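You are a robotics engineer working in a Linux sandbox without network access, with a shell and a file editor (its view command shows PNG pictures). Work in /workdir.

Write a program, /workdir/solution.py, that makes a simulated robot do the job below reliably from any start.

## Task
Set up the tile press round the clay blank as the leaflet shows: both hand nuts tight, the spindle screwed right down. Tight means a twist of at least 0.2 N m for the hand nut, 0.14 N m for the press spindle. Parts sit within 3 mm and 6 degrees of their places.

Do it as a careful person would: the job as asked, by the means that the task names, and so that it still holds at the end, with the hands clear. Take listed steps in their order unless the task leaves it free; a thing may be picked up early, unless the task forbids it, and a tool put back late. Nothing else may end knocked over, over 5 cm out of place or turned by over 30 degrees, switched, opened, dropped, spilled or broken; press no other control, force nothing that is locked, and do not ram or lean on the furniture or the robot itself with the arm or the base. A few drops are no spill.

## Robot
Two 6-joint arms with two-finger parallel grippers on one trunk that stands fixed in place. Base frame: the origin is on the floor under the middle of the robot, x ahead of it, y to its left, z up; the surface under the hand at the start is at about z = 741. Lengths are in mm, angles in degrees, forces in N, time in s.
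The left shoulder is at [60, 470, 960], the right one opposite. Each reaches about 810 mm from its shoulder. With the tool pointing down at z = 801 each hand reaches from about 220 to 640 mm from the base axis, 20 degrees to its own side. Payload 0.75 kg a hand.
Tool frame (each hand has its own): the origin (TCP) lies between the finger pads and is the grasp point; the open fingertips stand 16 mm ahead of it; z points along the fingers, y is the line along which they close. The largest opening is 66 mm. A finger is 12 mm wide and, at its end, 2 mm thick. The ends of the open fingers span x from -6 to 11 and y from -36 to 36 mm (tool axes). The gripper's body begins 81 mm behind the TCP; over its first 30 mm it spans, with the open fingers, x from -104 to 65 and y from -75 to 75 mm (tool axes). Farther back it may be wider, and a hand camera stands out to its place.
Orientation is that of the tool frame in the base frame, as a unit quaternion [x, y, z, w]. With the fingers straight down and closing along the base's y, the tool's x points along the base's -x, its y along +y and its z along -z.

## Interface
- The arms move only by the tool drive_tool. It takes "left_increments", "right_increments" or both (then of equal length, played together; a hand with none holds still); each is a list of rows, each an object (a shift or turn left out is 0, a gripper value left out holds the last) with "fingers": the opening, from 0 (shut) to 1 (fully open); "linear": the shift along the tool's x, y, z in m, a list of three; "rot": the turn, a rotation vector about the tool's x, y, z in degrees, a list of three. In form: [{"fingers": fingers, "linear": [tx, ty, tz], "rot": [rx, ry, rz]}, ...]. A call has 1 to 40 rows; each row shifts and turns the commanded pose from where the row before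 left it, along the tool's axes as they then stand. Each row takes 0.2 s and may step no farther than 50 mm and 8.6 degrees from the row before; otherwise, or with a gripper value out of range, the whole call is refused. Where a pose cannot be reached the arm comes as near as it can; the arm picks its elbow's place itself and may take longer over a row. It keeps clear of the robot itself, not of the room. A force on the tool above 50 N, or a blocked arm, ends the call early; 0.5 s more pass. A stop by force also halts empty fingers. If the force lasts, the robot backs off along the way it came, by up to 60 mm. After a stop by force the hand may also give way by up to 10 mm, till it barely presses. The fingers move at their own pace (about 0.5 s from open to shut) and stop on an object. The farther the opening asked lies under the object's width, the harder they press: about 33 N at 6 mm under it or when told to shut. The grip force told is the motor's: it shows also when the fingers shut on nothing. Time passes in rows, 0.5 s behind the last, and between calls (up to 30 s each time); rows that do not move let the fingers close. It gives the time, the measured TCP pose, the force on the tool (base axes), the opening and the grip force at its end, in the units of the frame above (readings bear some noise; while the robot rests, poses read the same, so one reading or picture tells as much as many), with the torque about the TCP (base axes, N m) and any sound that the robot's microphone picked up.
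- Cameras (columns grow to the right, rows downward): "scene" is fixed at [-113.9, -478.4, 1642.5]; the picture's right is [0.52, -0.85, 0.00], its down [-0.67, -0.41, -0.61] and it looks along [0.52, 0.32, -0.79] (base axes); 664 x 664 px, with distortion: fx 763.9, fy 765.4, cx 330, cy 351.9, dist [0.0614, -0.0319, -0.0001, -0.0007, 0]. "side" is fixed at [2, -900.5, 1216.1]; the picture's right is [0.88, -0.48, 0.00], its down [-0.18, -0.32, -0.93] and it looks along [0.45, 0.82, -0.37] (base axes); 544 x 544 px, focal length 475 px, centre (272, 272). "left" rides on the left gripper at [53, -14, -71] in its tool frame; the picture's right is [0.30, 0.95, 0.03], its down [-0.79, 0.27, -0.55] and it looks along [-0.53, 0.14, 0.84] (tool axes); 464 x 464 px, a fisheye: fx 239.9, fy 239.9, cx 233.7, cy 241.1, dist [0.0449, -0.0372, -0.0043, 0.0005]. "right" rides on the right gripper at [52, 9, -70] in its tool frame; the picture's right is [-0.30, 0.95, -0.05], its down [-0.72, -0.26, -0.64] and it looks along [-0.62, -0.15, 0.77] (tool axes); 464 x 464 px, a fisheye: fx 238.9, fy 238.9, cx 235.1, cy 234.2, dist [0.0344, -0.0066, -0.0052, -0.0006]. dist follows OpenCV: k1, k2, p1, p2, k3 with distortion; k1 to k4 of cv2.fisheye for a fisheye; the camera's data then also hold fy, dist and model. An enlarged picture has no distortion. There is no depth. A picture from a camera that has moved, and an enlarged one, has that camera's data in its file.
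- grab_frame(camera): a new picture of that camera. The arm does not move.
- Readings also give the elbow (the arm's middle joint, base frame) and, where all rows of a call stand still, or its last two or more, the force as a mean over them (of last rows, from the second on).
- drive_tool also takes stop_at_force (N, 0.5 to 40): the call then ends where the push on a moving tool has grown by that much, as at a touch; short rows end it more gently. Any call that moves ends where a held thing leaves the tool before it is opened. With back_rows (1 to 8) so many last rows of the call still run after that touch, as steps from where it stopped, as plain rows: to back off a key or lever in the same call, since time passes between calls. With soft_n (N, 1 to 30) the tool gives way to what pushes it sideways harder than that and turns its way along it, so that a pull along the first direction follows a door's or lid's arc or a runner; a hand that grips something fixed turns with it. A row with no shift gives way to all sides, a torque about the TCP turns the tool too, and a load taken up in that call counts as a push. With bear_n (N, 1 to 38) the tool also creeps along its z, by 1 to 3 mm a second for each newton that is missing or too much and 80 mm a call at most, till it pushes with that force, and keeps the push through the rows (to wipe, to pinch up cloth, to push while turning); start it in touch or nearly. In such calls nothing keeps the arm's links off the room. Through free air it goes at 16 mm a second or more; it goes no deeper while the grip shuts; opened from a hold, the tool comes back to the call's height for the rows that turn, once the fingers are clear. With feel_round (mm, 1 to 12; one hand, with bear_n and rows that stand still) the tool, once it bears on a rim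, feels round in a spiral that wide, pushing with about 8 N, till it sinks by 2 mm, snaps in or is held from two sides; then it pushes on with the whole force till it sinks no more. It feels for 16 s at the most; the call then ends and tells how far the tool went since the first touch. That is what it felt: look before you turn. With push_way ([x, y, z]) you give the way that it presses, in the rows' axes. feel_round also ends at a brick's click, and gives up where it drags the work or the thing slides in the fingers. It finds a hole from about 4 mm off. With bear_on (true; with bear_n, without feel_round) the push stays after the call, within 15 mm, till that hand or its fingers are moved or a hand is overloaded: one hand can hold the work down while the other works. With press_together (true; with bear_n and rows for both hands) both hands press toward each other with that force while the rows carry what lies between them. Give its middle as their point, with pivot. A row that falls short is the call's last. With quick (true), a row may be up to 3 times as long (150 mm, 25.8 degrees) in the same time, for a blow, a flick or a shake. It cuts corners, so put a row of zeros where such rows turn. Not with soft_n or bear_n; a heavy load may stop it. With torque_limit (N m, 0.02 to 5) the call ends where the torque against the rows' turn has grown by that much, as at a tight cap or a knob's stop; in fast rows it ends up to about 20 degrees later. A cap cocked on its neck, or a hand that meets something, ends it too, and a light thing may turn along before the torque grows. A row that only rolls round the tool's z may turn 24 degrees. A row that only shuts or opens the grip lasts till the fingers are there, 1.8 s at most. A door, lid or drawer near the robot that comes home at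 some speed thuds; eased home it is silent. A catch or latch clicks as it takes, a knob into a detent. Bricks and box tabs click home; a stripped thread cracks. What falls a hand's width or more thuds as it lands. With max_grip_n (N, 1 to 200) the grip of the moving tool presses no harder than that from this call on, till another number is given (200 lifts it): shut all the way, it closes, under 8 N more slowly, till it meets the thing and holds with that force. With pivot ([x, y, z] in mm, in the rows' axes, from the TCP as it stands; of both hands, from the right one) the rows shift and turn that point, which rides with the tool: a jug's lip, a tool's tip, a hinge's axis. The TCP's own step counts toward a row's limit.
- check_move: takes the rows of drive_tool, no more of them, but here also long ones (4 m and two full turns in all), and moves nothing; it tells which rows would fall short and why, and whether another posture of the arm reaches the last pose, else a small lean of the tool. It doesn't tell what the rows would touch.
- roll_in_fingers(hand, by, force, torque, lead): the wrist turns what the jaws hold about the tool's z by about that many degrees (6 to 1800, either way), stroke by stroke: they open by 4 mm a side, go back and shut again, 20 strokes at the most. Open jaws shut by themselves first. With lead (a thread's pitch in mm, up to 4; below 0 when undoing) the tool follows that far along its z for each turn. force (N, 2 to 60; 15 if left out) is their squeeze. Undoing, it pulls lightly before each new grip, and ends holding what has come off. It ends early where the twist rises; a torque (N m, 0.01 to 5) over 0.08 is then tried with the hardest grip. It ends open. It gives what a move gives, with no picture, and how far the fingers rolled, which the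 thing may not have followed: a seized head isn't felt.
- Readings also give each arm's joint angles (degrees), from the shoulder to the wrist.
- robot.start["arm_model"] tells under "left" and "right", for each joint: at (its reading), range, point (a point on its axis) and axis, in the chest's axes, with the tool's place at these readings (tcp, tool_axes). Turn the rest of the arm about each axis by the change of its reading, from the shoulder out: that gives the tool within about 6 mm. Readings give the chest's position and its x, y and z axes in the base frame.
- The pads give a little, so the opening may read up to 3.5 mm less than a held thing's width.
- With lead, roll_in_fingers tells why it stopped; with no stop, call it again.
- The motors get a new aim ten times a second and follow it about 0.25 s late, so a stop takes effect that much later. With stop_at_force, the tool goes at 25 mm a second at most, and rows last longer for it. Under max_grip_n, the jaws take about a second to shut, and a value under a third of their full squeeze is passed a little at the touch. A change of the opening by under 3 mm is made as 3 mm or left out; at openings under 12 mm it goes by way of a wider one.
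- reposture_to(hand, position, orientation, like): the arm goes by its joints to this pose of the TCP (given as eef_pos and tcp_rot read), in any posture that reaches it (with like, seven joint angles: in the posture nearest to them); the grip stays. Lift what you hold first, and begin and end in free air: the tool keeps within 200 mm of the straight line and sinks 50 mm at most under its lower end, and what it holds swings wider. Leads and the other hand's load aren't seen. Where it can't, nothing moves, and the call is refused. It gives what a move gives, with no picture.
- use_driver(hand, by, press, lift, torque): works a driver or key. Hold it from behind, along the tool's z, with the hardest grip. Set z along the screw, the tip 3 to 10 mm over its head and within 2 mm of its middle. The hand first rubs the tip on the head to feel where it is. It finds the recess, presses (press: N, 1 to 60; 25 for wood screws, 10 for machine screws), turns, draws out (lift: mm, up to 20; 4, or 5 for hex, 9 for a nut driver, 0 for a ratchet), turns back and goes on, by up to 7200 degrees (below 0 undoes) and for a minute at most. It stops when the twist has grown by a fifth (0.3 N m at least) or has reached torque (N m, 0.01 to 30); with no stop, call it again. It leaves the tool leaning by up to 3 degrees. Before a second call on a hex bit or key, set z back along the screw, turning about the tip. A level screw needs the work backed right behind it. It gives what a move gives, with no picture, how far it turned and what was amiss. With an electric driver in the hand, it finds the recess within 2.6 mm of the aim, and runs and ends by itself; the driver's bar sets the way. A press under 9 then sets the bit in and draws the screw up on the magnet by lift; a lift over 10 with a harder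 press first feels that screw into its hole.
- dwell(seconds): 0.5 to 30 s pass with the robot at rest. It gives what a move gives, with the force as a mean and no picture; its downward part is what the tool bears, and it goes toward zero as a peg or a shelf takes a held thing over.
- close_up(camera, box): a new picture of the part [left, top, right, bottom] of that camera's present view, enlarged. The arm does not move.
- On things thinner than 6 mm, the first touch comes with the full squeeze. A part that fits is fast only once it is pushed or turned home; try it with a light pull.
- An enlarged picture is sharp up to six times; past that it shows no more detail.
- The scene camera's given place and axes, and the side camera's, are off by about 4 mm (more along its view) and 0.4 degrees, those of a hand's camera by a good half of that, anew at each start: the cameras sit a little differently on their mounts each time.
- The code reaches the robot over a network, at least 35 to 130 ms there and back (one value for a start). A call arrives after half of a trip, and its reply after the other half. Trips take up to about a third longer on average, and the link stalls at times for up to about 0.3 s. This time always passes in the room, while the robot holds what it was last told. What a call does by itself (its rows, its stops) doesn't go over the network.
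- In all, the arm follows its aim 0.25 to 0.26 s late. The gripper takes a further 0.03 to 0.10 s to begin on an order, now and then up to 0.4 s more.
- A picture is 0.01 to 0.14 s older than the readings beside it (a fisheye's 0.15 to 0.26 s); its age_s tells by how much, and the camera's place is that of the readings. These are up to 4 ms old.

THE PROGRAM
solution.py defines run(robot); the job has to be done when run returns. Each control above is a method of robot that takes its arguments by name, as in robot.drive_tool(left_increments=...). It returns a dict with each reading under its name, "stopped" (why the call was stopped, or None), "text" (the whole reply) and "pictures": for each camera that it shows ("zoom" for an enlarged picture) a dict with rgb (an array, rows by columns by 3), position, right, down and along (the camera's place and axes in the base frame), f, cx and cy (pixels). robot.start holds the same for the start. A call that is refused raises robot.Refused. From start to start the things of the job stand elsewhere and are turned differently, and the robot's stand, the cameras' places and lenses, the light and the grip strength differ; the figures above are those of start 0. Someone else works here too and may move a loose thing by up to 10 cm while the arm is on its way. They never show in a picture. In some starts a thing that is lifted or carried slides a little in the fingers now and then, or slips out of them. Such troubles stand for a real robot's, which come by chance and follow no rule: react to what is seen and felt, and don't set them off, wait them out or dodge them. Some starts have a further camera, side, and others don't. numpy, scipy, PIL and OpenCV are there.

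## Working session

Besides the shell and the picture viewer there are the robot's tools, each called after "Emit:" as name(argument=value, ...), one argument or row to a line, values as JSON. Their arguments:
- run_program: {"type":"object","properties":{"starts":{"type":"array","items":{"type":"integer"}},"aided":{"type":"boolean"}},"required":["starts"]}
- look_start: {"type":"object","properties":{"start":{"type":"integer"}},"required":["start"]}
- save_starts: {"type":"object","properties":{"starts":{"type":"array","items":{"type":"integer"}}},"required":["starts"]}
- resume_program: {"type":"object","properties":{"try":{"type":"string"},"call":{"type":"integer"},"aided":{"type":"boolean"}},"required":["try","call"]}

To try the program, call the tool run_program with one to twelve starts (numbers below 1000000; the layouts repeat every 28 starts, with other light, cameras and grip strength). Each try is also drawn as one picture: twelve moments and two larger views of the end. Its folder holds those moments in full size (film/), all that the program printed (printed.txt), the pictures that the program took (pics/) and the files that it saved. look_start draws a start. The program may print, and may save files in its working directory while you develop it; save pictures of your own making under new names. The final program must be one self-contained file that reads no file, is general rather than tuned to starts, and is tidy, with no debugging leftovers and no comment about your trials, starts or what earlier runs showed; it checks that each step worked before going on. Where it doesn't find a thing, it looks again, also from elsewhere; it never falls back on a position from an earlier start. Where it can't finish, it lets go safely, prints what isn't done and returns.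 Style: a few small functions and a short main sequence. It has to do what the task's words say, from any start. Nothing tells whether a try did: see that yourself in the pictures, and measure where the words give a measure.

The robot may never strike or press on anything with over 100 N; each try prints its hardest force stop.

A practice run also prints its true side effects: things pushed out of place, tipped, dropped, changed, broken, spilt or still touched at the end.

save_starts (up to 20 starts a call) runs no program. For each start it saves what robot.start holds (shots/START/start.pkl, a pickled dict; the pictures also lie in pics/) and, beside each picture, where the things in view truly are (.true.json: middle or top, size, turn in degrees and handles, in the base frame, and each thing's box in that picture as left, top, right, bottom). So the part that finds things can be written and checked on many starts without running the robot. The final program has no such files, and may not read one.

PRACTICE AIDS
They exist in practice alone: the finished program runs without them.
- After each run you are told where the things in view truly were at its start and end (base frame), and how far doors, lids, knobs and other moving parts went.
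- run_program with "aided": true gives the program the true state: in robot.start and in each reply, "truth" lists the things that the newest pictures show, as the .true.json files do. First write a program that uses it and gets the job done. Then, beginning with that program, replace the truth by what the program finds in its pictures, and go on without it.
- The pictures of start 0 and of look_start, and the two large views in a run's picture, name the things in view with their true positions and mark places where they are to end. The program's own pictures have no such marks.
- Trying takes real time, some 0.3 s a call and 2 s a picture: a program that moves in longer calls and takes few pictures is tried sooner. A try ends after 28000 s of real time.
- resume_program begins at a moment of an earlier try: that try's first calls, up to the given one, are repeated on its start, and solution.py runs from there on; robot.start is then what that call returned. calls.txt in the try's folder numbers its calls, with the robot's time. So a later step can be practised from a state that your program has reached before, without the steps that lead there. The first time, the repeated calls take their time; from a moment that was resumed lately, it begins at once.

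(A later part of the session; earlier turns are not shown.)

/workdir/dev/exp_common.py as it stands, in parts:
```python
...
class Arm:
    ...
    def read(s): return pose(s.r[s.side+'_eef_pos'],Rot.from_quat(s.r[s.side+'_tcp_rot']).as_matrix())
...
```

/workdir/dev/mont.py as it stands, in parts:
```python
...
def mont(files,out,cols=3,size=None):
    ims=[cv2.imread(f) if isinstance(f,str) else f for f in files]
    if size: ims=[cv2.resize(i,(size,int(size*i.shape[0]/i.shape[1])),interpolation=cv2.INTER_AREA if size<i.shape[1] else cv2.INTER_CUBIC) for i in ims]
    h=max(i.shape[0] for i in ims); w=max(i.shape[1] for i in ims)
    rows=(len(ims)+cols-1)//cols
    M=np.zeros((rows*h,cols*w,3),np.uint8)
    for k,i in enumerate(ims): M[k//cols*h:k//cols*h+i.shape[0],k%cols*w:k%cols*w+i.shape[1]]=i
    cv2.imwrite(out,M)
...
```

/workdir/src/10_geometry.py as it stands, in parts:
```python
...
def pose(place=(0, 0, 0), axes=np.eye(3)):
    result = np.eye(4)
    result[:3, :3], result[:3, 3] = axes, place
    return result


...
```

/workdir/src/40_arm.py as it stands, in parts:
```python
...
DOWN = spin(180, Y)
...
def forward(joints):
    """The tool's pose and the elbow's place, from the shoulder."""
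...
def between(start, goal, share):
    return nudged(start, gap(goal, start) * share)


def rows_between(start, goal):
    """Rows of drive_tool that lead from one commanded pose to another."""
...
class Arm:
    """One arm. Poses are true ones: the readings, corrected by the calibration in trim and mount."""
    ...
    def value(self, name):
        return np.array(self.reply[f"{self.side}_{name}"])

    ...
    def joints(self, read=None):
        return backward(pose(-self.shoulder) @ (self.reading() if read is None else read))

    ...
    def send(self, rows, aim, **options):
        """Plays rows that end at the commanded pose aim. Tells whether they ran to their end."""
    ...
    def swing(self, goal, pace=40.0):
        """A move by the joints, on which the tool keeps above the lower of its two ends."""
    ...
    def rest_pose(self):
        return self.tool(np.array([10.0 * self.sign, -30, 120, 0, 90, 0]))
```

```bash
cd /workdir && ls -la . src dev runs && cat dev/build.sh
```

```text
.:
total 60
drwxr-xr-x  8 agent agent  4096 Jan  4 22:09 .
drwxr-xr-x 22 root  root   4096 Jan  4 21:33 ..
drwxr-xr-x  2 agent agent  4096 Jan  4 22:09 dev
drwxr-xr-x  2 agent agent  4096 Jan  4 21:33 pics
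drwxr-xr-x 20 agent agent  4096 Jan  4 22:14 runs
drwxr-xr-x 36 agent agent  4096 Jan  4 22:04 shots
-rw-r--r--  1 agent agent 21450 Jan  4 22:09 solution.py
drwxr-xr-x  2 agent agent  4096 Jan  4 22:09 src
drwxr-xr-x  3 agent agent  4096 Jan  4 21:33 start0

dev:
total 36
drwxr-xr-x 2 agent agent 4096 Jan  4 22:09 .
drwxr-xr-x 8 agent agent 4096 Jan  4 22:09 ..
-rwxr-xr-x 1 agent agent  120 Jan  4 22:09 build.sh
-rw-r--r-- 1 agent agent 4641 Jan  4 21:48 exp_common.py
-rw-r--r-- 1 agent agent 2857 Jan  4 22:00 models.py
-rw-r--r-- 1 agent agent  652 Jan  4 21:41 mont.py
-rw-r--r-- 1 agent agent  923 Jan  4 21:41 tab.py
-rw-r--r-- 1 agent agent 1649 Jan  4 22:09 x_survey.py

runs:
total 80
drwxr-xr-x 20 agent agent 4096 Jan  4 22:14 .
drwxr-xr-x  8 agent agent 4096 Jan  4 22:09 ..
drwxr-xr-x  4 agent agent 4096 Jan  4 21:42 003_start0
drwxr-xr-x  4 agent agent 4096 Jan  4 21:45 004_start0
drwxr-xr-x  4 agent agent 4096 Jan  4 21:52 005_start0
drwxr-xr-x  4 agent agent 4096 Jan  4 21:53 005_start14
drwxr-xr-x  4 agent agent 4096 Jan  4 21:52 005_start17
drwxr-xr-x  4 agent agent 4096 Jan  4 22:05 007_start4
drwxr-xr-x  4 agent agent 4096 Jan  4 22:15 008_start0
drwxr-xr-x  4 agent agent 4096 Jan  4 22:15 008_start12
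drwxr-xr-x  4 agent agent 4096 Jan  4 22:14 008_start13
drwxr-xr-x  4 agent agent 4096 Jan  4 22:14 008_start15
drwxr-xr-x  4 agent agent 4096 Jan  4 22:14 008_start2
drwxr-xr-x  4 agent agent 4096 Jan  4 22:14 008_start21
drwxr-xr-x  4 agent agent 4096 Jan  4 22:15 008_start22
drwxr-xr-x  4 agent agent 4096 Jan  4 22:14 008_start24
drwxr-xr-x  4 agent agent 4096 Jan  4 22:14 008_start27
drwxr-xr-x  4 agent agent 4096 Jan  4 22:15 008_start3
drwxr-xr-x  4 agent agent 4096 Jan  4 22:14 008_start7
drwxr-xr-x  4 agent agent 4096 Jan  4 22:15 008_start8

src:
total 36
drwxr-xr-x 2 agent agent 4096 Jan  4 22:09 .
drwxr-xr-x 8 agent agent 4096 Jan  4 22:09 ..
-rw-r--r-- 1 agent agent 1457 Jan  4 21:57 10_geometry.py
-rw-r--r-- 1 agent agent 3874 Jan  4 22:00 20_shapes.py
-rw-r--r-- 1 agent agent 5690 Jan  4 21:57 30_view.py
-rw-r--r-- 1 agent agent 8780 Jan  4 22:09 40_arm.py
#!/bin/bash
cd /workdir; cat src/*.py "$@" > solution.py; python3 -c "import ast;ast.parse(open('solution.py').read())"
```

```bash
cd /workdir && cat src/10_geometry.py src/20_shapes.py src/30_view.py
```

```text
import cv2
import numpy as np
from scipy.optimize import least_squares
from scipy.spatial import ConvexHull
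from scipy.spatial.transform import Rotation

inv, norm = np.linalg.inv, np.linalg.norm
X, Y, Z = np.eye(3)


# ---------------------------------------------------------------- poses (4 x 4; mm and degrees)

def pose(place=(0, 0, 0), axes=np.eye(3)):
    result = np.eye(4)
    result[:3, :3], result[:3, 3] = axes, place
    return result


def turn(vector):
    return cv2.Rodrigues(np.radians(np.asarray(vector, float)))[0]


def turn_vector(axes):
    return Rotation.from_matrix(axes[:3, :3]).as_rotvec(degrees=True)


def shift(x=0.0, y=0.0, z=0.0):
    return pose((x, y, z))


def spin(angle, axis=Z):
    return pose(axes=turn(axis * angle))


def apply(frame, points):
    return np.asarray(points) @ frame[:3, :3].T + frame[:3, 3]


def nudged(frame, step):
    """The frame shifted by step[:3] and turned about its own origin by step[3:6]."""
    return pose(frame[:3, 3] + step[:3], turn(step[3:6]) @ frame[:3, :3])


def gap(goal, frame):
    """The step that nudges the frame onto the goal."""
    return np.r_[goal[:3, 3] - frame[:3, 3], turn_vector(goal[:3, :3] @ frame[:3, :3].T)]


def heading(vector):
    return np.degrees(np.arctan2(vector[1], vector[0]))


def tilt(frame):
    return np.degrees(np.arccos(np.clip(frame[2, 2], -1, 1)))


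def unit(vectors):
    return vectors / (norm(vectors, axis=-1, keepdims=True) + 1e-12)


# ---------------------------------------------------------------- shapes

BEVEL = 0.3


def ring(radius, x=0.0, corners=32):
    angles = (np.arange(corners) + 0.5) * 2 * np.pi / corners
    return np.c_[x + radius * np.cos(angles), radius * np.sin(angles)]


def rect(length, width, x=0.0, y=0.0):
    return np.array([[1, 1], [-1, 1], [-1, -1], [1, -1]]) * [length / 2, width / 2] + [x, y]


def at_height(outline, z):
    return np.c_[outline, np.full(len(outline), float(z))]


def hull(points):
    """A convex solid, as rows of outward normal and offset."""
    return np.unique(ConvexHull(points).equations.round(4), axis=0)


def prism(outline, low, high):
    outline = outline[::2] if len(outline) > 16 else outline
    return hull(np.r_[at_height(outline, low), at_height(outline, high)])


def placed(solids, frame):
    back = inv(frame)
    return [planes @ back for planes in solids]


def distance(points, solids):
    """Roughly how far each point is outside the nearest solid."""
    return np.min([(points @ s[:, :3].T + s[:, 3]).max(1) for s in solids] + [np.full(len(points), 1e3)], 0)


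def hidden(points, eye, solids, inset=0.4):
    """Which points the solids hide from the eye."""
    result = np.zeros(len(points), bool)
    for planes in solids:
        near = points @ planes[:, :3].T + planes[:, 3] + inset
        far = planes[:, :3] @ eye + planes[:, 3] + inset
        cross = near / (near - far + 1e-9)
        enter = np.where(near > 0, np.where(far > 0, 2, cross), 0).max(1)
        leave = np.where((near <= 0) & (far > 0), cross, 1).min(1)
        result |= enter < leave
    return result


def edge_samples(start, end, face_a, face_b, smooth=False, weight=1.0):
    """Points on an edge: place, direction, both faces' normals, whether it's on a curved wall, weight."""
    length = norm(end - start)
    count = max(1, int(round(min(length / 2, 2.5 * np.sqrt(length)))))
    points = start + np.outer((np.arange(count) + 0.5) / count, end - start)
    return np.c_[points, np.tile(np.r_[(end - start) / length, face_a, face_b, smooth, weight], (count, 1))]


def prism_edges(outline, low, high):
    foot, top = at_height(outline, low + BEVEL), at_height(outline, high - BEVEL)
    walls = unit(np.cross(top - np.roll(top, 1, 0), Z))
    for i, wall in enumerate(walls):
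        yield edge_samples(top[i - 1], top[i], Z, wall)
        yield edge_samples(foot[i - 1], foot[i], -Z, wall, weight=0.6)
        yield edge_samples(foot[i - 1], top[i - 1], walls[i - 1], wall, smooth=len(outline) > 8)


def mark_edges(outline, z):
    points = at_height(outline, z)
    return [edge_samples(points[i - 1], points[i], Z, Z) for i in range(len(points))]


class Shape:
    """Upright prisms (outline, low, high) with marks (outline, height) such as holes on their tops."""

    def __init__(self, prisms, marks=(), turns=2, walls=None):
        self.edges = np.vstack([e for p in prisms for e in prism_edges(*p)] + [e for m in marks for e in mark_edges(*m)])
        self.solids = [prism(*p) for p in walls or prisms]
        self.height = max(high for _, _, high in prisms)
        self.radius = max(norm(outline, axis=1).max() for outline, _, _ in prisms)
        self.turns = turns

    def visible(self, frame, eye, blockers=()):
        """Places, directions and weights of the edge points that the eye sees."""
        local = apply(inv(frame), eye)
        sight = unit(local - self.edges[:, :3])
        front_a, front_b = (sight * self.edges[:, 6:9]).sum(1) > 0, (sight * self.edges[:, 9:12]).sum(1) > 0
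        edges = self.edges[np.where(self.edges[:, 12] > 0, front_a != front_b, front_a | front_b)]
        edges = edges[~hidden(edges[:, :3], local, self.solids)]
        edges = edges[~hidden(apply(frame, edges[:, :3]), eye, blockers)]
        return apply(frame, edges[:, :3]), edges[:, 3:6] @ frame[:3, :3].T, edges[:, 13]


# ---------------------------------------------------------------- pictures

def camera_pose(picture):
    axes = np.array([picture["right"], picture["down"], picture["along"]]).T
    return pose(picture["position"], Rotation.from_matrix(axes).as_matrix())


class View:
    """A picture with its lens and the pose of its camera."""

    def __init__(self, picture, frame=None):
        self.frame = camera_pose(picture) if frame is None else frame
        self.rgb = picture["rgb"]
        self.size = self.rgb.shape[0]
        self.focal = np.array([picture["f"], picture.get("fy", picture["f"])])
        self.centre = np.array([picture["cx"], picture["cy"]])
        self.lens, self.dist = picture.get("model"), picture.get("dist")
        self.slopes = {}

    @property
    def eye(self):
        return self.frame[:3, 3]

    def project(self, points):
        local = (np.atleast_2d(points) - self.eye) @ self.frame[:3, :3]
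        off = norm(local[:, :2], axis=1) + 1e-9
        gain = 1 / np.maximum(local[:, 2], 1e-3)
        if self.lens == "fisheye":
            angle = np.arctan2(off, local[:, 2])
            gain = angle * np.polyval([*self.dist[::-1], 1], angle ** 2) / off
        elif self.lens == "radial":
            gain = gain * np.polyval([self.dist[1], self.dist[0], 1], np.minimum(off * gain, 1) ** 2)
        return local[:, :2] * gain[:, None] * self.focal + self.centre - 0.5

    def contains(self, pixels, border=3):
        inside = np.all((pixels > border) & (pixels < self.size - 1 - border), -1)
        return inside & (norm(pixels - self.centre, axis=-1) < 0.56 * self.size) if self.lens == "fisheye" else inside

    def pixels_per_mm(self, point):
        return self.focal[0] / norm(point - self.eye)

    def slope(self, blur):
        """Colour gradients along columns and rows, in units of the picture's grain."""
        if blur not in self.slopes:
            image = np.log(cv2.GaussianBlur(self.rgb.astype(np.float32), (0, 0), blur) + 40)
            pair = [cv2.Sobel(image, cv2.CV_32F, *way) / 8 for way in ((1, 0), (0, 1))]
            grain = 1.5 * np.median(norm(pair[0][::3, ::3], axis=2)) + 0.004 / blur
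            self.slopes[blur] = [part / grain for part in pair]
        return self.slopes[blur]

    def contrast(self, pixels, normals, blur):
        """Edge strength across the normals at rows of pixels."""
        grid = pixels.astype(np.float32)
        across, down = (cv2.remap(part, grid, None, cv2.INTER_LINEAR) for part in self.slope(blur))
        a, b = normals[:, :1, None], normals[:, 1:, None]
        crossing, along = norm(across * a + down * b, axis=2), norm(down * a - across * b, axis=2)
        return np.maximum(crossing - 1.2 * along, 0)

    def outline(self, shape, frame, blockers):
        """Visible edge points of a shape: places, pixels, normals in the picture and weights."""
        points, ways, weights = shape.visible(frame, self.eye, blockers)
        pixels = self.project(points)
        normals = unit(self.project(points + 0.2 * ways) - pixels)[:, ::-1] * [1, -1]
        keep = self.contains(pixels)
        return points[keep], pixels[keep], normals[keep], weights[keep]


def edge_offsets(view, pixels, normals, reach):
    """For each outline point the way to the likeliest edge along its normal, and that edge's clearness."""
    blur = 1.0 if reach < 8 else 1.6
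    steps = np.arange(-np.ceil(reach) - 1, np.ceil(reach) + 2)
    profile = view.contrast(pixels[:, None] + steps[:, None] * normals[:, None], normals, blur)
    before, middle, after = profile[:, :-2], profile[:, 1:-1], profile[:, 2:]
    clear = np.where((middle >= before) & (middle > after), middle ** 2 / (middle ** 2 + 6), 0)
    best = np.arange(len(pixels)), np.argmax(clear * np.exp(-1.5 * (steps[1:-1] / reach) ** 2), 1)
    between = 0.5 * (after - before)[best] / np.maximum((2 * middle - before - after)[best], 1e-6)
    return steps[1:-1][best[1]] + np.clip(between, -0.5, 0.5), clear[best]


def edge_equations(view, shape, frame, blockers, pivot, reach):
    """Normal equations for the nudge about the pivot that lays the shape on the picture's edges."""
    points, pixels, normals, weights = view.outline(shape, frame, blockers)
    if len(points) < 8:
        return np.zeros((6, 6)), np.zeros(6), np.zeros(2)
    offsets, clear = edge_offsets(view, pixels, normals, reach)
    rates = np.stack([((view.project(points + 0.1 * way) - pixels) * normals).sum(1) * 10 for way in (X, Y, Z)], 1)
    rates = np.c_[rates, np.radians(np.cross(points - pivot, rates))]
    trust = weights * clear / (1 + (offsets / (0.35 * reach)) ** 2) ** 2
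    weighted = rates.T * trust / (0.5 * reach) ** 2
    return weighted @ rates, weighted @ offsets, np.array([(weights * clear * (abs(offsets) < 2)).sum(), weights.sum()])


def fit(view, members, frame, slack, reach, blockers=()):
    """Fits a rigid group of (shape, pose in the group) to the view. Gives its pose and the share of edges found."""
    start, stiffness = frame, np.diag(1 / np.square(slack, dtype=float))
    widest = np.clip(reach * view.pixels_per_mm(frame[:3, 3]), 4, 40)
    for band in np.r_[np.geomspace(widest, 3, 7), 3, 3]:
        solids = [placed(shape.solids, frame @ local) for shape, local in members]
        parts = [edge_equations(view, shape, frame @ local, sum(solids[:i] + solids[i + 1:], list(blockers)),
                                frame[:3, 3], band) for i, (shape, local) in enumerate(members)]
        matrix, vector, (found, total) = (sum(terms) for terms in zip(*parts))
        frame = nudged(frame, np.linalg.solve(matrix + stiffness, vector + stiffness @ gap(start, frame)))
    return frame, found / (total + 10)
```

```bash
cd /workdir && cat src/40_arm.py dev/x_survey.py dev/models.py dev/mont.py dev/tab.py
```

```text
# ---------------------------------------------------------------- arms

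UPPER_ARM, FOREARM, HAND = np.array([59.55, 0, 300]), 300.0, 199.7
LOW_STOP = np.array([-175, -104, 24, -175, 8, -175]) + 2.0
HIGH_STOP = np.array([175, 70, 178, 175, 126, 175]) - 2.0
DOWN = spin(180, Y)
TIP = shift(4.4, 0, 16.3)
WIDE_OPEN = 66.0
FINGER = np.array([[x, y, z] for z, xs, ys in ((16.4, (-0.4, 9.2), (0, 1.8)), (-38, (-19.6, 19.6), (5.4, 22)))
                   for x in xs for y in ys])
FINGER_EDGES = [((-0.43, -0.16, 16.07), (-22.46, 5.91, -46.05)), ((-0.43, -0.16, 16.07), (9.23, 0, 16.67)),
                ((9.23, 0, 16.67), (23.57, 8.07, -58.96)), ((8.94, 1.78, 16.76), (15.84, 15.89, -16.5))]


def box(xs, ys, zs):
    return np.array([[x, y, z] for x in xs for y in ys for z in zs], float)


JAWS = {side: [hull(FINGER * [1, side, 1]), hull(box((-24, 25), (6 * side, 23 * side), (-38, -81)))] for side in (1, -1)}
PALM = [hull(np.r_[box((-19, 19), (-75, 75), (-81, -105)), box((-33, 33), (-75, 75), (-92, -100))]),
        hull(box((-35, 28), (-30, 30), (-100, -225))), hull(box((-108, -35), (-26, 26), (-96, -145)))]


def forward(joints):
    """The tool's pose and the elbow's place, from the shoulder."""
    upper = turn(Z * joints[0]) @ turn(Y * joints[1])
    lower = upper @ turn(Y * joints[2])
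    axes = lower @ turn(Z * joints[3]) @ turn(Y * joints[4]) @ turn(Z * joints[5])
    elbow = upper @ UPPER_ARM
    return pose(elbow + lower[:, 2] * FOREARM + axes[:, 2] * HAND, axes), elbow


def backward(frame):
    """The joint angles for a tool pose given from the shoulder, whatever their stops."""
    wrist, upper = frame[:3, 3] - frame[:3, 2] * HAND, norm(UPPER_ARM)
    span = min(norm(wrist), upper + FOREARM - 1e-3)
    crank = np.arctan2(UPPER_ARM[0], UPPER_ARM[2])
    lift = np.arccos(wrist[2] / norm(wrist)) - np.arccos((upper ** 2 + span ** 2 - FOREARM ** 2) / (2 * upper * span))
    bend = np.arccos((span ** 2 - upper ** 2 - FOREARM ** 2) / (2 * upper * FOREARM))
    axes = (turn(Z * heading(wrist)) @ turn(Y * np.degrees(lift + bend))).T @ frame[:3, :3]
    return np.degrees([np.arctan2(wrist[1], wrist[0]), lift - crank, bend + crank, np.arctan2(axes[1, 2], axes[0, 2]),
                       np.arccos(np.clip(axes[2, 2], -1, 1)), np.arctan2(axes[2, 1], -axes[2, 0])])


def between(start, goal, share):
    return nudged(start, gap(goal, start) * share)


def rows_between(start, goal):
    """Rows of drive_tool that lead from one commanded pose to another."""
    step = gap(goal, start)
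    count = int(max(norm(step[:3]) / 48, norm(step[3:]) / 8.4)) + 1
    frames = [between(start, goal, k / count) for k in range(count + 1)]
    moves = [inv(a) @ b for a, b in zip(frames, frames[1:])]
    return [{"linear": (move[:3, 3] / 1000).tolist(), "rot": turn_vector(move).tolist()} for move in moves]


class Trouble(Exception):
    """A step did not work."""


class Arm:
    """One arm. Poses are true ones: the readings, corrected by the calibration in trim and mount."""

    def __init__(self, robot, side):
        self.robot, self.side, self.reply = robot, side, robot.start
        self.sign = 1 if side == "left" else -1
        self.shoulder = np.add(robot.start["chest position"], robot.start["arm_model"][side]["point"][1])
        self.lens = robot.start["pictures"][side]
        self.aim = self.reading()
        self.mount = inv(self.aim) @ camera_pose(self.lens)
        self.trim = np.zeros(9)
        self.lag = np.array([[-0.2, -0.8, -0.7, -0.4, -0.3, -0.4], [0.2, 0.45, 0.35, 0.4, 0.3, 0.3]])

    def value(self, name):
        return np.array(self.reply[f"{self.side}_{name}"])

    def reading(self):
        return pose(self.value("eef_pos"), Rotation.from_quat(self.value("tcp_rot")).as_matrix())

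    def joints(self, read=None):
        return backward(pose(-self.shoulder) @ (self.reading() if read is None else read))

    def tool(self, joints=None):
        joints = self.joints() if joints is None else joints
        return pose(self.shoulder + self.trim[6:]) @ forward(joints + self.trim[:6])[0]

    def solve(self, frame, spare=0.0):
        """The joint readings at which the tool has this pose, or None."""
        joints = backward(pose(-self.shoulder - self.trim[6:]) @ frame) - self.trim[:6]
        return joints if np.all((joints > LOW_STOP + spare) & (joints < HIGH_STOP - spare)) else None

    def hand_solids(self, opening):
        camera = hull(apply(self.mount, box((-9, 9), (-9, 9), (-17, 1))))
        return [s for side in JAWS for s in placed(JAWS[side], shift(y=side * opening / 2))] + PALM + [camera]

    def send(self, rows, aim, **options):
        """Plays rows that end at the commanded pose aim. Tells whether they ran to their end."""
        for first in range(0, len(rows), 40):
            self.reply = self.robot.drive_tool(**{f"{self.side}_increments": rows[first:first + 40]}, **options)
            if self.reply["stopped"]:
                self.aim = self.reading()
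                return False
        self.aim = aim
        return True

    def follow(self, path, learn=True, **options):
        """Goes through a list of joint readings, commanding each joint ahead by the lag that its friction causes."""
        start, rows, aim = self.joints(), [], self.aim
        lag, way = start - self.joints(self.aim), np.zeros(6)
        moving = np.abs(np.array(path) - start).max(0) > 0.04
        for before, joints in zip([start] + path, path):
            way = np.sign(joints - before) * moving
            lag = np.where(way > 0, self.lag[0], np.where(way < 0, self.lag[1], lag))
            ahead = pose(self.shoulder) @ forward(joints - lag)[0]
            rows, aim = rows + rows_between(aim, ahead), ahead
        done = self.send(rows, aim, **options)
        if done and learn:
            lag = np.clip(self.joints() - self.joints(self.aim), -2.2, 2.2)
            self.lag = np.where([way > 0, way < 0], lag, self.lag)
        return done

    def reachable(self, frame):
        joints = self.solve(frame, -1.0)
        if joints is None:
            raise Trouble(f"the {self.side} arm cannot reach {frame[:3, 3].round()}")
        return joints

    def line(self, goal, pace=20.0, **options):
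        """A straight move at so many mm a row."""
        start = self.tool()
        count = int(max(norm(gap(goal, start)[:3]) / pace, norm(gap(goal, start)[3:]) / 6)) + 1
        path = [self.solve(between(start, goal, k / count), -1.0) for k in range(1, count)]
        return self.follow([joints for joints in path if joints is not None] + [self.reachable(goal)], **options)

    def swing(self, goal, pace=40.0):
        """A move by the joints, on which the tool keeps above the lower of its two ends."""
        start, end = self.joints(), self.reachable(goal)
        floor = min(self.tool()[2, 3], goal[2, 3])
        frames = [self.tool(joints) for joints in np.linspace(start, end, 13)]
        count = int(12 * max(max(norm(gap(b, a)[:3]) / pace, norm(gap(b, a)[3:]) / 7.5) for a, b in zip(frames, frames[1:])))
        path = []
        for joints in np.linspace(start, end, count + 2)[1:]:
            raised = self.solve(shift(z=max(0, floor - self.tool(joints)[2, 3])) @ self.tool(joints))
            path.append(joints if raised is None else raised)
        return self.follow(path)

    def settle(self, goal, tolerance=0.7):
        """Takes up what friction left of a move through free air."""
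        for _ in range(5):
            miss = gap(goal, self.tool())
            if norm(miss[:3]) < tolerance and norm(miss[3:]) < 0.6 * tolerance:
                return
            self.line(goal)

    def grip(self, opening, force=200):
        self.send([{"fingers": min(1.0, float(opening) / WIDE_OPEN)}], self.aim, max_grip_n=force)
        return float(self.value("opening"))

    def look(self, points=None):
        """A picture from the hand's camera: the whole of it, or the part round these points."""
        wide = View(self.lens, self.tool() @ self.mount)
        if points is None:
            picture = self.robot.grab_frame(camera=self.side)["pictures"][self.side]
        else:
            pixels = np.clip(wide.project(points), 0, wide.size)
            half = int(np.clip(np.ptp(pixels, axis=0).max() / 2 + 1, wide.size / 11, wide.size / 2))
            x, y = (int(c) for c in np.clip((pixels.min(0) + pixels.max(0)) / 2, half, wide.size - half))
            picture = self.robot.close_up(camera=self.side, box=[x - half, y - half, x + half, y + half])["pictures"]["zoom"]
        view = View(picture, wide.frame)
        view.arm, view.joints, view.opening = self, self.joints(), float(self.value("opening"))
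        return view

    def rest_pose(self):
        return self.tool(np.array([10.0 * self.sign, -30, 120, 0, 90, 0]))

import pickle
SURVEY = [(330, 340, 1000, 0, 0, 0), (540, 380, 1010, 20, 0, -12), (530, 200, 990, -150, 0, 0), (560, 70, 1010, 0, -14, -22),
          (400, 60, 980, -90, 0, 0), (300, 60, 1000, 30, -15, 12), (400, 220, 960, 90, 5, -18)]
def survey_poses(arm):
    for x, y, z, yaw, roll, pitch in SURVEY:
        yield pose((x, y * arm.sign, z), turn((roll * arm.sign, pitch, 0))) @ spin(yaw * arm.sign) @ DOWN
def run(robot):
    np.set_printoptions(suppress=True,linewidth=200,precision=2); log=open('log.txt','w')
    arms=[Arm(robot,s) for s in ('left','right')]; out=[]
    for a in arms: a.swing(a.rest_pose())
    for a in arms:
        for k,T in enumerate(survey_poses(a)):
            a.swing(T); print('survey',gap(T,a.tool()),a.reply['stopped'],file=log)
            vs=[a.look()]
            if k in(0,6): vs.append(a.look(apply(a.tool(),box((0,10),(-40,40),(-10,20)))))
            for v in vs: out.append(dict(side=a.side,joints=v.joints,opening=v.opening,pic=dict(rgb=v.rgb,f=v.focal[0],fy=v.focal[1],cx=v.centre[0],cy=v.centre[1],model=v.lens,dist=v.dist)))
        if robot.start['truth'][0]['centre'][0]==530:
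            rng=np.random.default_rng(0)
            for T in (pose((400,100*a.sign,930))@DOWN,pose((350,300*a.sign,900))@DOWN):
                a.swing(T)
                for k in range(5):
                    for i in range(5):
                        a.line(T); print(k,i,gap(T,a.tool()),a.solve(T)-a.joints(),a.joints()-a.joints(a.aim),file=log)
                    T=pose(rng.normal(size=3)*2)@T
        a.swing(a.rest_pose())
    pickle.dump(dict(start=robot.start,views=out),open('survey.pkl','wb')); log.close()
import sys,glob,pickle
for f in ['10_geometry','20_shapes','30_view']: exec(open(f'/workdir/src/{f}.py').read())
sys.path.insert(0,'/workdir/dev')
from mont import mont
def petals(r,a,b,z,ph=0):
    out=[]
    for k in range(8):
        e=ring(1,corners=12)*[a,b]+[r,0]; R=turn(Z*(45*k+ph))[:2,:2]; out.append((e@R.T,z))
    return out
def star(r,d,n=7):
    a=np.arange(8*n)*2*np.pi/(8*n); q=r-d+d*np.cos(n*a); return np.c_[q*np.cos(a),q*np.sin(a)]
PAR={
'press base':(dict(h=20,px=75,pr=9,ph=95,sr=4,sh=123.5,hx=37.7,hr=4.3,w=100),lambda h,px,pr,ph,sr,sh,hx,hr,w:Shape([(rect(200,w),0,h)]+[(ring(pr,s*px),h,ph) for s in(1,-1)]+[(ring(sr,s*px,16),ph,sh) for s in(1,-1)],[(ring(hr,s*hx),h) for s in (1,-1)])),
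'flower die':(dict(w=56,h=9,b=45,bh=13,hx=37.9,hr=4.7,r=12,a=7.3,c=3.6),lambda w,h,b,bh,hx,hr,r,a,c:Shape([(rect(100,w),0,h),(rect(b,b),h,bh)],[(ring(hr,s*hx),h) for s in (1,-1)]+petals(r,a,c,bh))),
'tile mould':(dict(w=56,h=20,b=46.8,hx=37.7,hr=4.7),lambda w,h,b,hx,hr:Shape([(rect(100,w),0,h)],[(ring(hr,s*hx),h) for s in (1,-1)]+[(rect(b,b),h)])),
'clay blank':(dict(h=11),lambda h:Shape([(rect(43,43),0,h)])),
'square punch':(dict(h=10,r=11,t=28),lambda h,r,t:Shape([(rect(45.2,45.2),0,h),(ring(r),h,t)])),
'press crossbar':(dict(w=32,h=16,r=12,t=19,ir=6.4,hx=75,hr=4.7),lambda w,h,r,t,ir,hx,hr:Shape([(rect(190,w),0,h),(ring(r),h,t)],[(ring(hr,s*hx),h) for s in (1,-1)]+[(ring(ir),t)])),
'hand nut':(dict(l=3,h=16,ir=4.3,cr=9),lambda l,h,ir,cr:Shape([(ring(15,corners=8)@turn(Z*22.5)[:2,:2],l,h),(ring(cr),0,l)],[(ring(ir),h)])),
'pin holder':(dict(w=44,h=20,px=20,hr=5.5,pr=4,pt=49),lambda w,h,px,hr,pr,pt:Shape([(rect(80,w),0,h)]+[(ring(pr,s*px),h-5,pt) for s in (1,-1)],[(ring(hr,s*px),h) for s in (1,-1)])),
}
def S(s): return np.diag([s,s,s,1.])
def draw(view,members,frame,img=None,col=(0,255,0),k=2,blockers=()):
    if img is None: img=cv2.resize(view.rgb[...,::-1],None,fx=k,fy=k,interpolation=cv2.INTER_CUBIC)
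    for sh,loc in members:
        _,px,_,_=view.outline(sh,frame@loc,blockers)
        for p in px: cv2.circle(img,tuple(int(v) for v in ((p+.5)*k-.5)*16),16,col,-1,cv2.LINE_AA,4)
    return img
def tpose(t): return pose([*t['centre'][:2],t['foot_top_z'][0]],turn(Z*t['yaw']))
def slide(view,shape,frame,reach,blockers=()):
    pts,px,nn,w=view.outline(shape,frame,blockers)
    if len(pts)<10: return np.zeros(3)
    i=np.linspace(0,len(px)-1,min(len(px),150)).astype(int); ppm=view.pixels_per_mm(frame[:3,3])
    g=np.arange(-reach*ppm,reach*ppm,3); D=np.stack(np.meshgrid(g,g),-1).reshape(-1,2)
    c=view.contrast(px[i][:,None]+D[None],nn[i],2.0); sc=(w[i,None]*c**2/(c**2+16)).sum(0); d=D[sc.argmax()]
    m=pts.mean(0); ray=unit(m-view.eye); a=unit(np.cross(ray,[1,2,3])); b=np.cross(ray,a)
    J=np.array([view.project(m+v)[0]-view.project(m)[0] for v in (a,b)]).T
    k=np.linalg.solve(J,d); return a*k[0]+b*k[1]
import sys, cv2, numpy as np
def mont(files,out,cols=3,size=None):
    ims=[cv2.imread(f) if isinstance(f,str) else f for f in files]
    if size: ims=[cv2.resize(i,(size,int(size*i.shape[0]/i.shape[1])),interpolation=cv2.INTER_AREA if size<i.shape[1] else cv2.INTER_CUBIC) for i in ims]
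    h=max(i.shape[0] for i in ims); w=max(i.shape[1] for i in ims)
    rows=(len(ims)+cols-1)//cols
    M=np.zeros((rows*h,cols*w,3),np.uint8)
    for k,i in enumerate(ims): M[k//cols*h:k//cols*h+i.shape[0],k%cols*w:k%cols*w+i.shape[1]]=i
    cv2.imwrite(out,M)
if __name__=='__main__':
    mont(sys.argv[4:],sys.argv[1],int(sys.argv[2]),int(sys.argv[3]) or None)
import pickle, json, glob, numpy as np
def things(s):
    out=[]
    for f in sorted(glob.glob(f'/workdir/shots/{s}/pics/*.true.json')):
        for t in json.load(open(f))['things']:
            if not any(o['name']==t['name'] and o.get('centre')==t.get('centre') for o in out): out.append(t)
    return out
if __name__=='__main__':
  names=['press base','guide pin','flower die','tile mould','clay blank','square punch','press crossbar','hand nut','press spindle','spindle holder','pin holder','leaflet']
  allnames={}
  for s in range(28):
    T=things(s)
    for t in T: allnames.setdefault(t['name'],[]).append(s)
  for k,v in allnames.items(): print(k,len(v),v if len(v)<15 else '')
  for n in ['press base','press spindle','spindle holder','leaflet']:
    print(n)
    for s in range(28):
        for t in things(s):
            if t['name']==n: print(' ',s,t['centre'],t['size'],t['yaw'],t['tilt'],t['foot_top_z'])
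```

```bash
cd /workdir && mkdir -p /tmp/v && python3 -c "
exec(open('dev/models.py').read())
for s in (0,13):
    d=pickle.load(open(f'runs/008_start{s}/survey.pkl','rb'))
    mont([v['pic']['rgb'][...,::-1] for v in d['views']],f'/tmp/v/sv{s}.png',6,330)
print(d['start'].keys()); print(d['start']['truth'][:3])
"
```

```text
dict_keys(['stopped', 'text', 't', 'left_eef_pos', 'left_tcp_rot', 'left_ft_force', 'left_wrist_torque', 'left_opening', 'left_finger_force', 'left_joint angles', 'left_elbow', 'right_eef_pos', 'right_tcp_rot', 'right_ft_force', 'right_wrist_torque', 'right_opening', 'right_finger_force', 'right_joint angles', 'right_elbow', 'chest position', 'chest axes', 'truth', 'pictures', 'arm_model'])
[{'name': 'press base', 'centre': [565.0, -1.0, 791.0], 'size': [193.0, 97.0, 121.0], 'yaw': 37.0, 'tilt': 0, 'foot_top_z': [730.0, 851.0]}, {'name': 'guide pin', 'centre': [379.0, 175.0, 757.0], 'size': [8.0, 8.0, 44.0], 'yaw': 62.0, 'tilt': 0, 'foot_top_z': [735.0, 779.0]}, {'name': 'guide pin', 'centre': [375.0, 137.0, 757.0], 'size': [8.0, 8.0, 44.0], 'yaw': 70.0, 'tilt': 0, 'foot_top_z': [735.0, 779.0]}]
```

View /tmp/v/sv0.png

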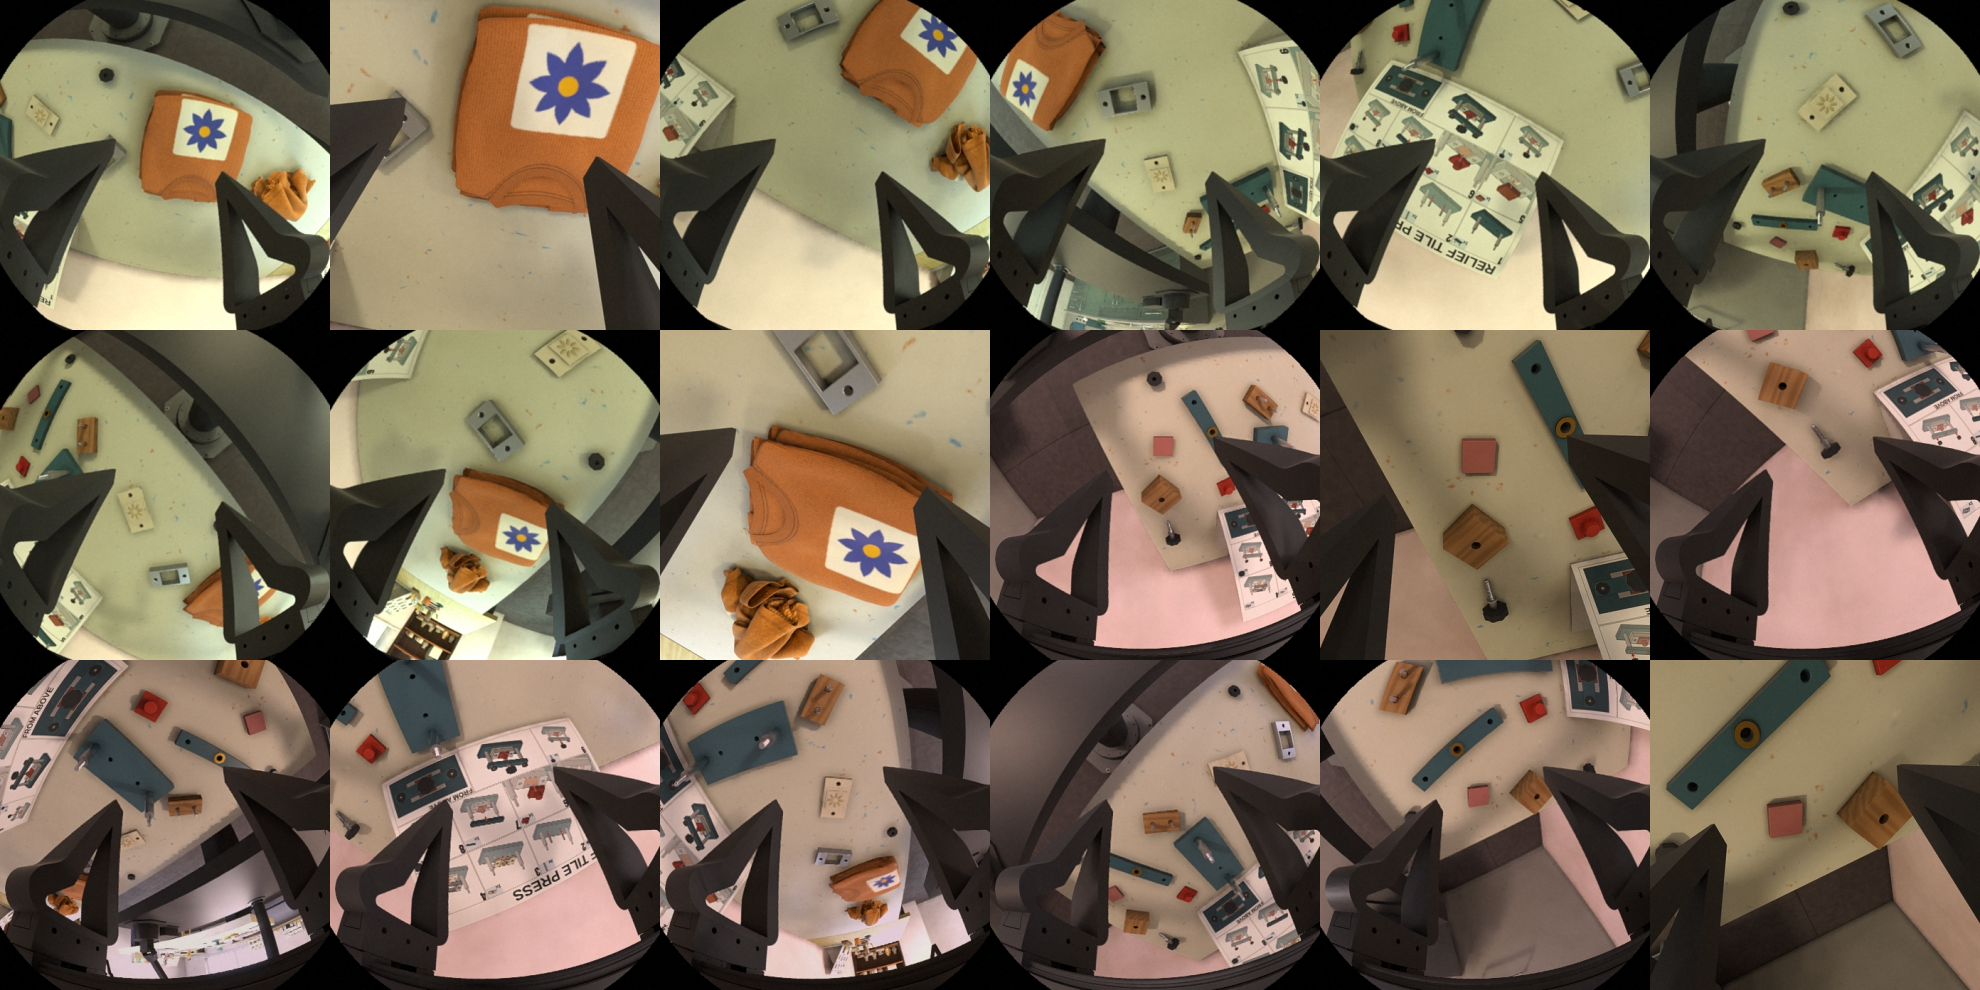

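View /workdir/start0/pics/000_scene.png

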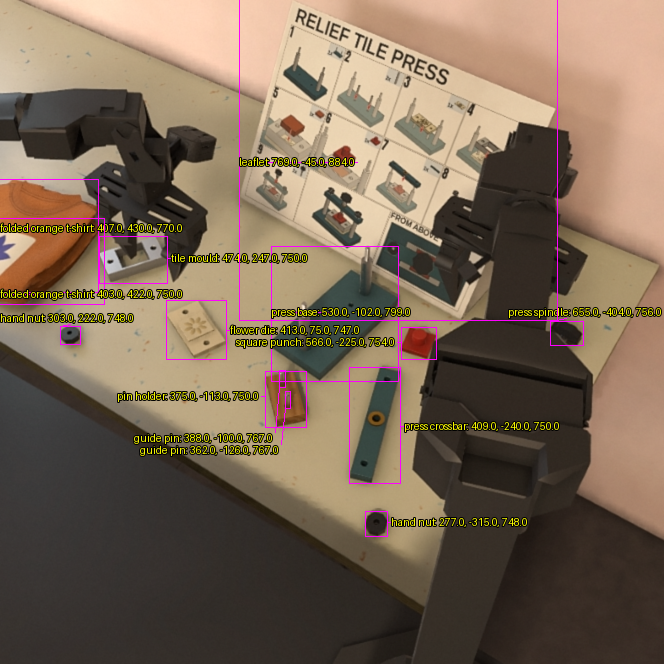

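```bash
cd /workdir && cat > dev/x_fric.py <<'EOF'

import pickle
def run(robot):
    out=[]
    arms=[Arm(robot,s) for s in ('left','right')]
    for a in arms: a.swing(a.rest_pose())
    a=arms[1]
    def go(cmd,n=1,wait=0):
        T=pose(a.shoulder)@forward(cmd)[0]; rows=[]; aim=a.aim
        for k in range(1,n+1):
            t=between(a.aim,T,k/n); rows+=rows_between(aim,t); aim=t
        a.send(rows+[{"linear":[0,0,0]}]*wait,T); out.append((tag,a.reply['t'],cmd.copy(),a.joints(),a.value('joint angles'),a.value('ft_force'),a.value('wrist_torque')))
    for p,T in enumerate((pose((480,-250,900))@DOWN,pose((330,-350,880))@DOWN)):
        a.swing(T); cmd=a.joints(a.aim)
        st=np.array([.05,.12,.12,.1,.1,.1])
        tag=(p,'ramp')
        for s,n in ((1,24),(-1,26),(1,24)):
            for k in range(n): cmd=cmd+s*st; go(cmd)
        tag=(p,'wait')
        for k in range(3): go(cmd,1,8)
        tag=(p,'big')
        for n in (1,4,12):
            for s in (-1,1):
                cmd=cmd+s*st*25; go(cmd,n); go(cmd)
    pickle.dump(out,open('fr.pkl','wb')); print(a.value('tcp_rot'),a.value('eef_pos'))
EOF
dev/build.sh dev/x_fric.py
```

```text
(no output)
```

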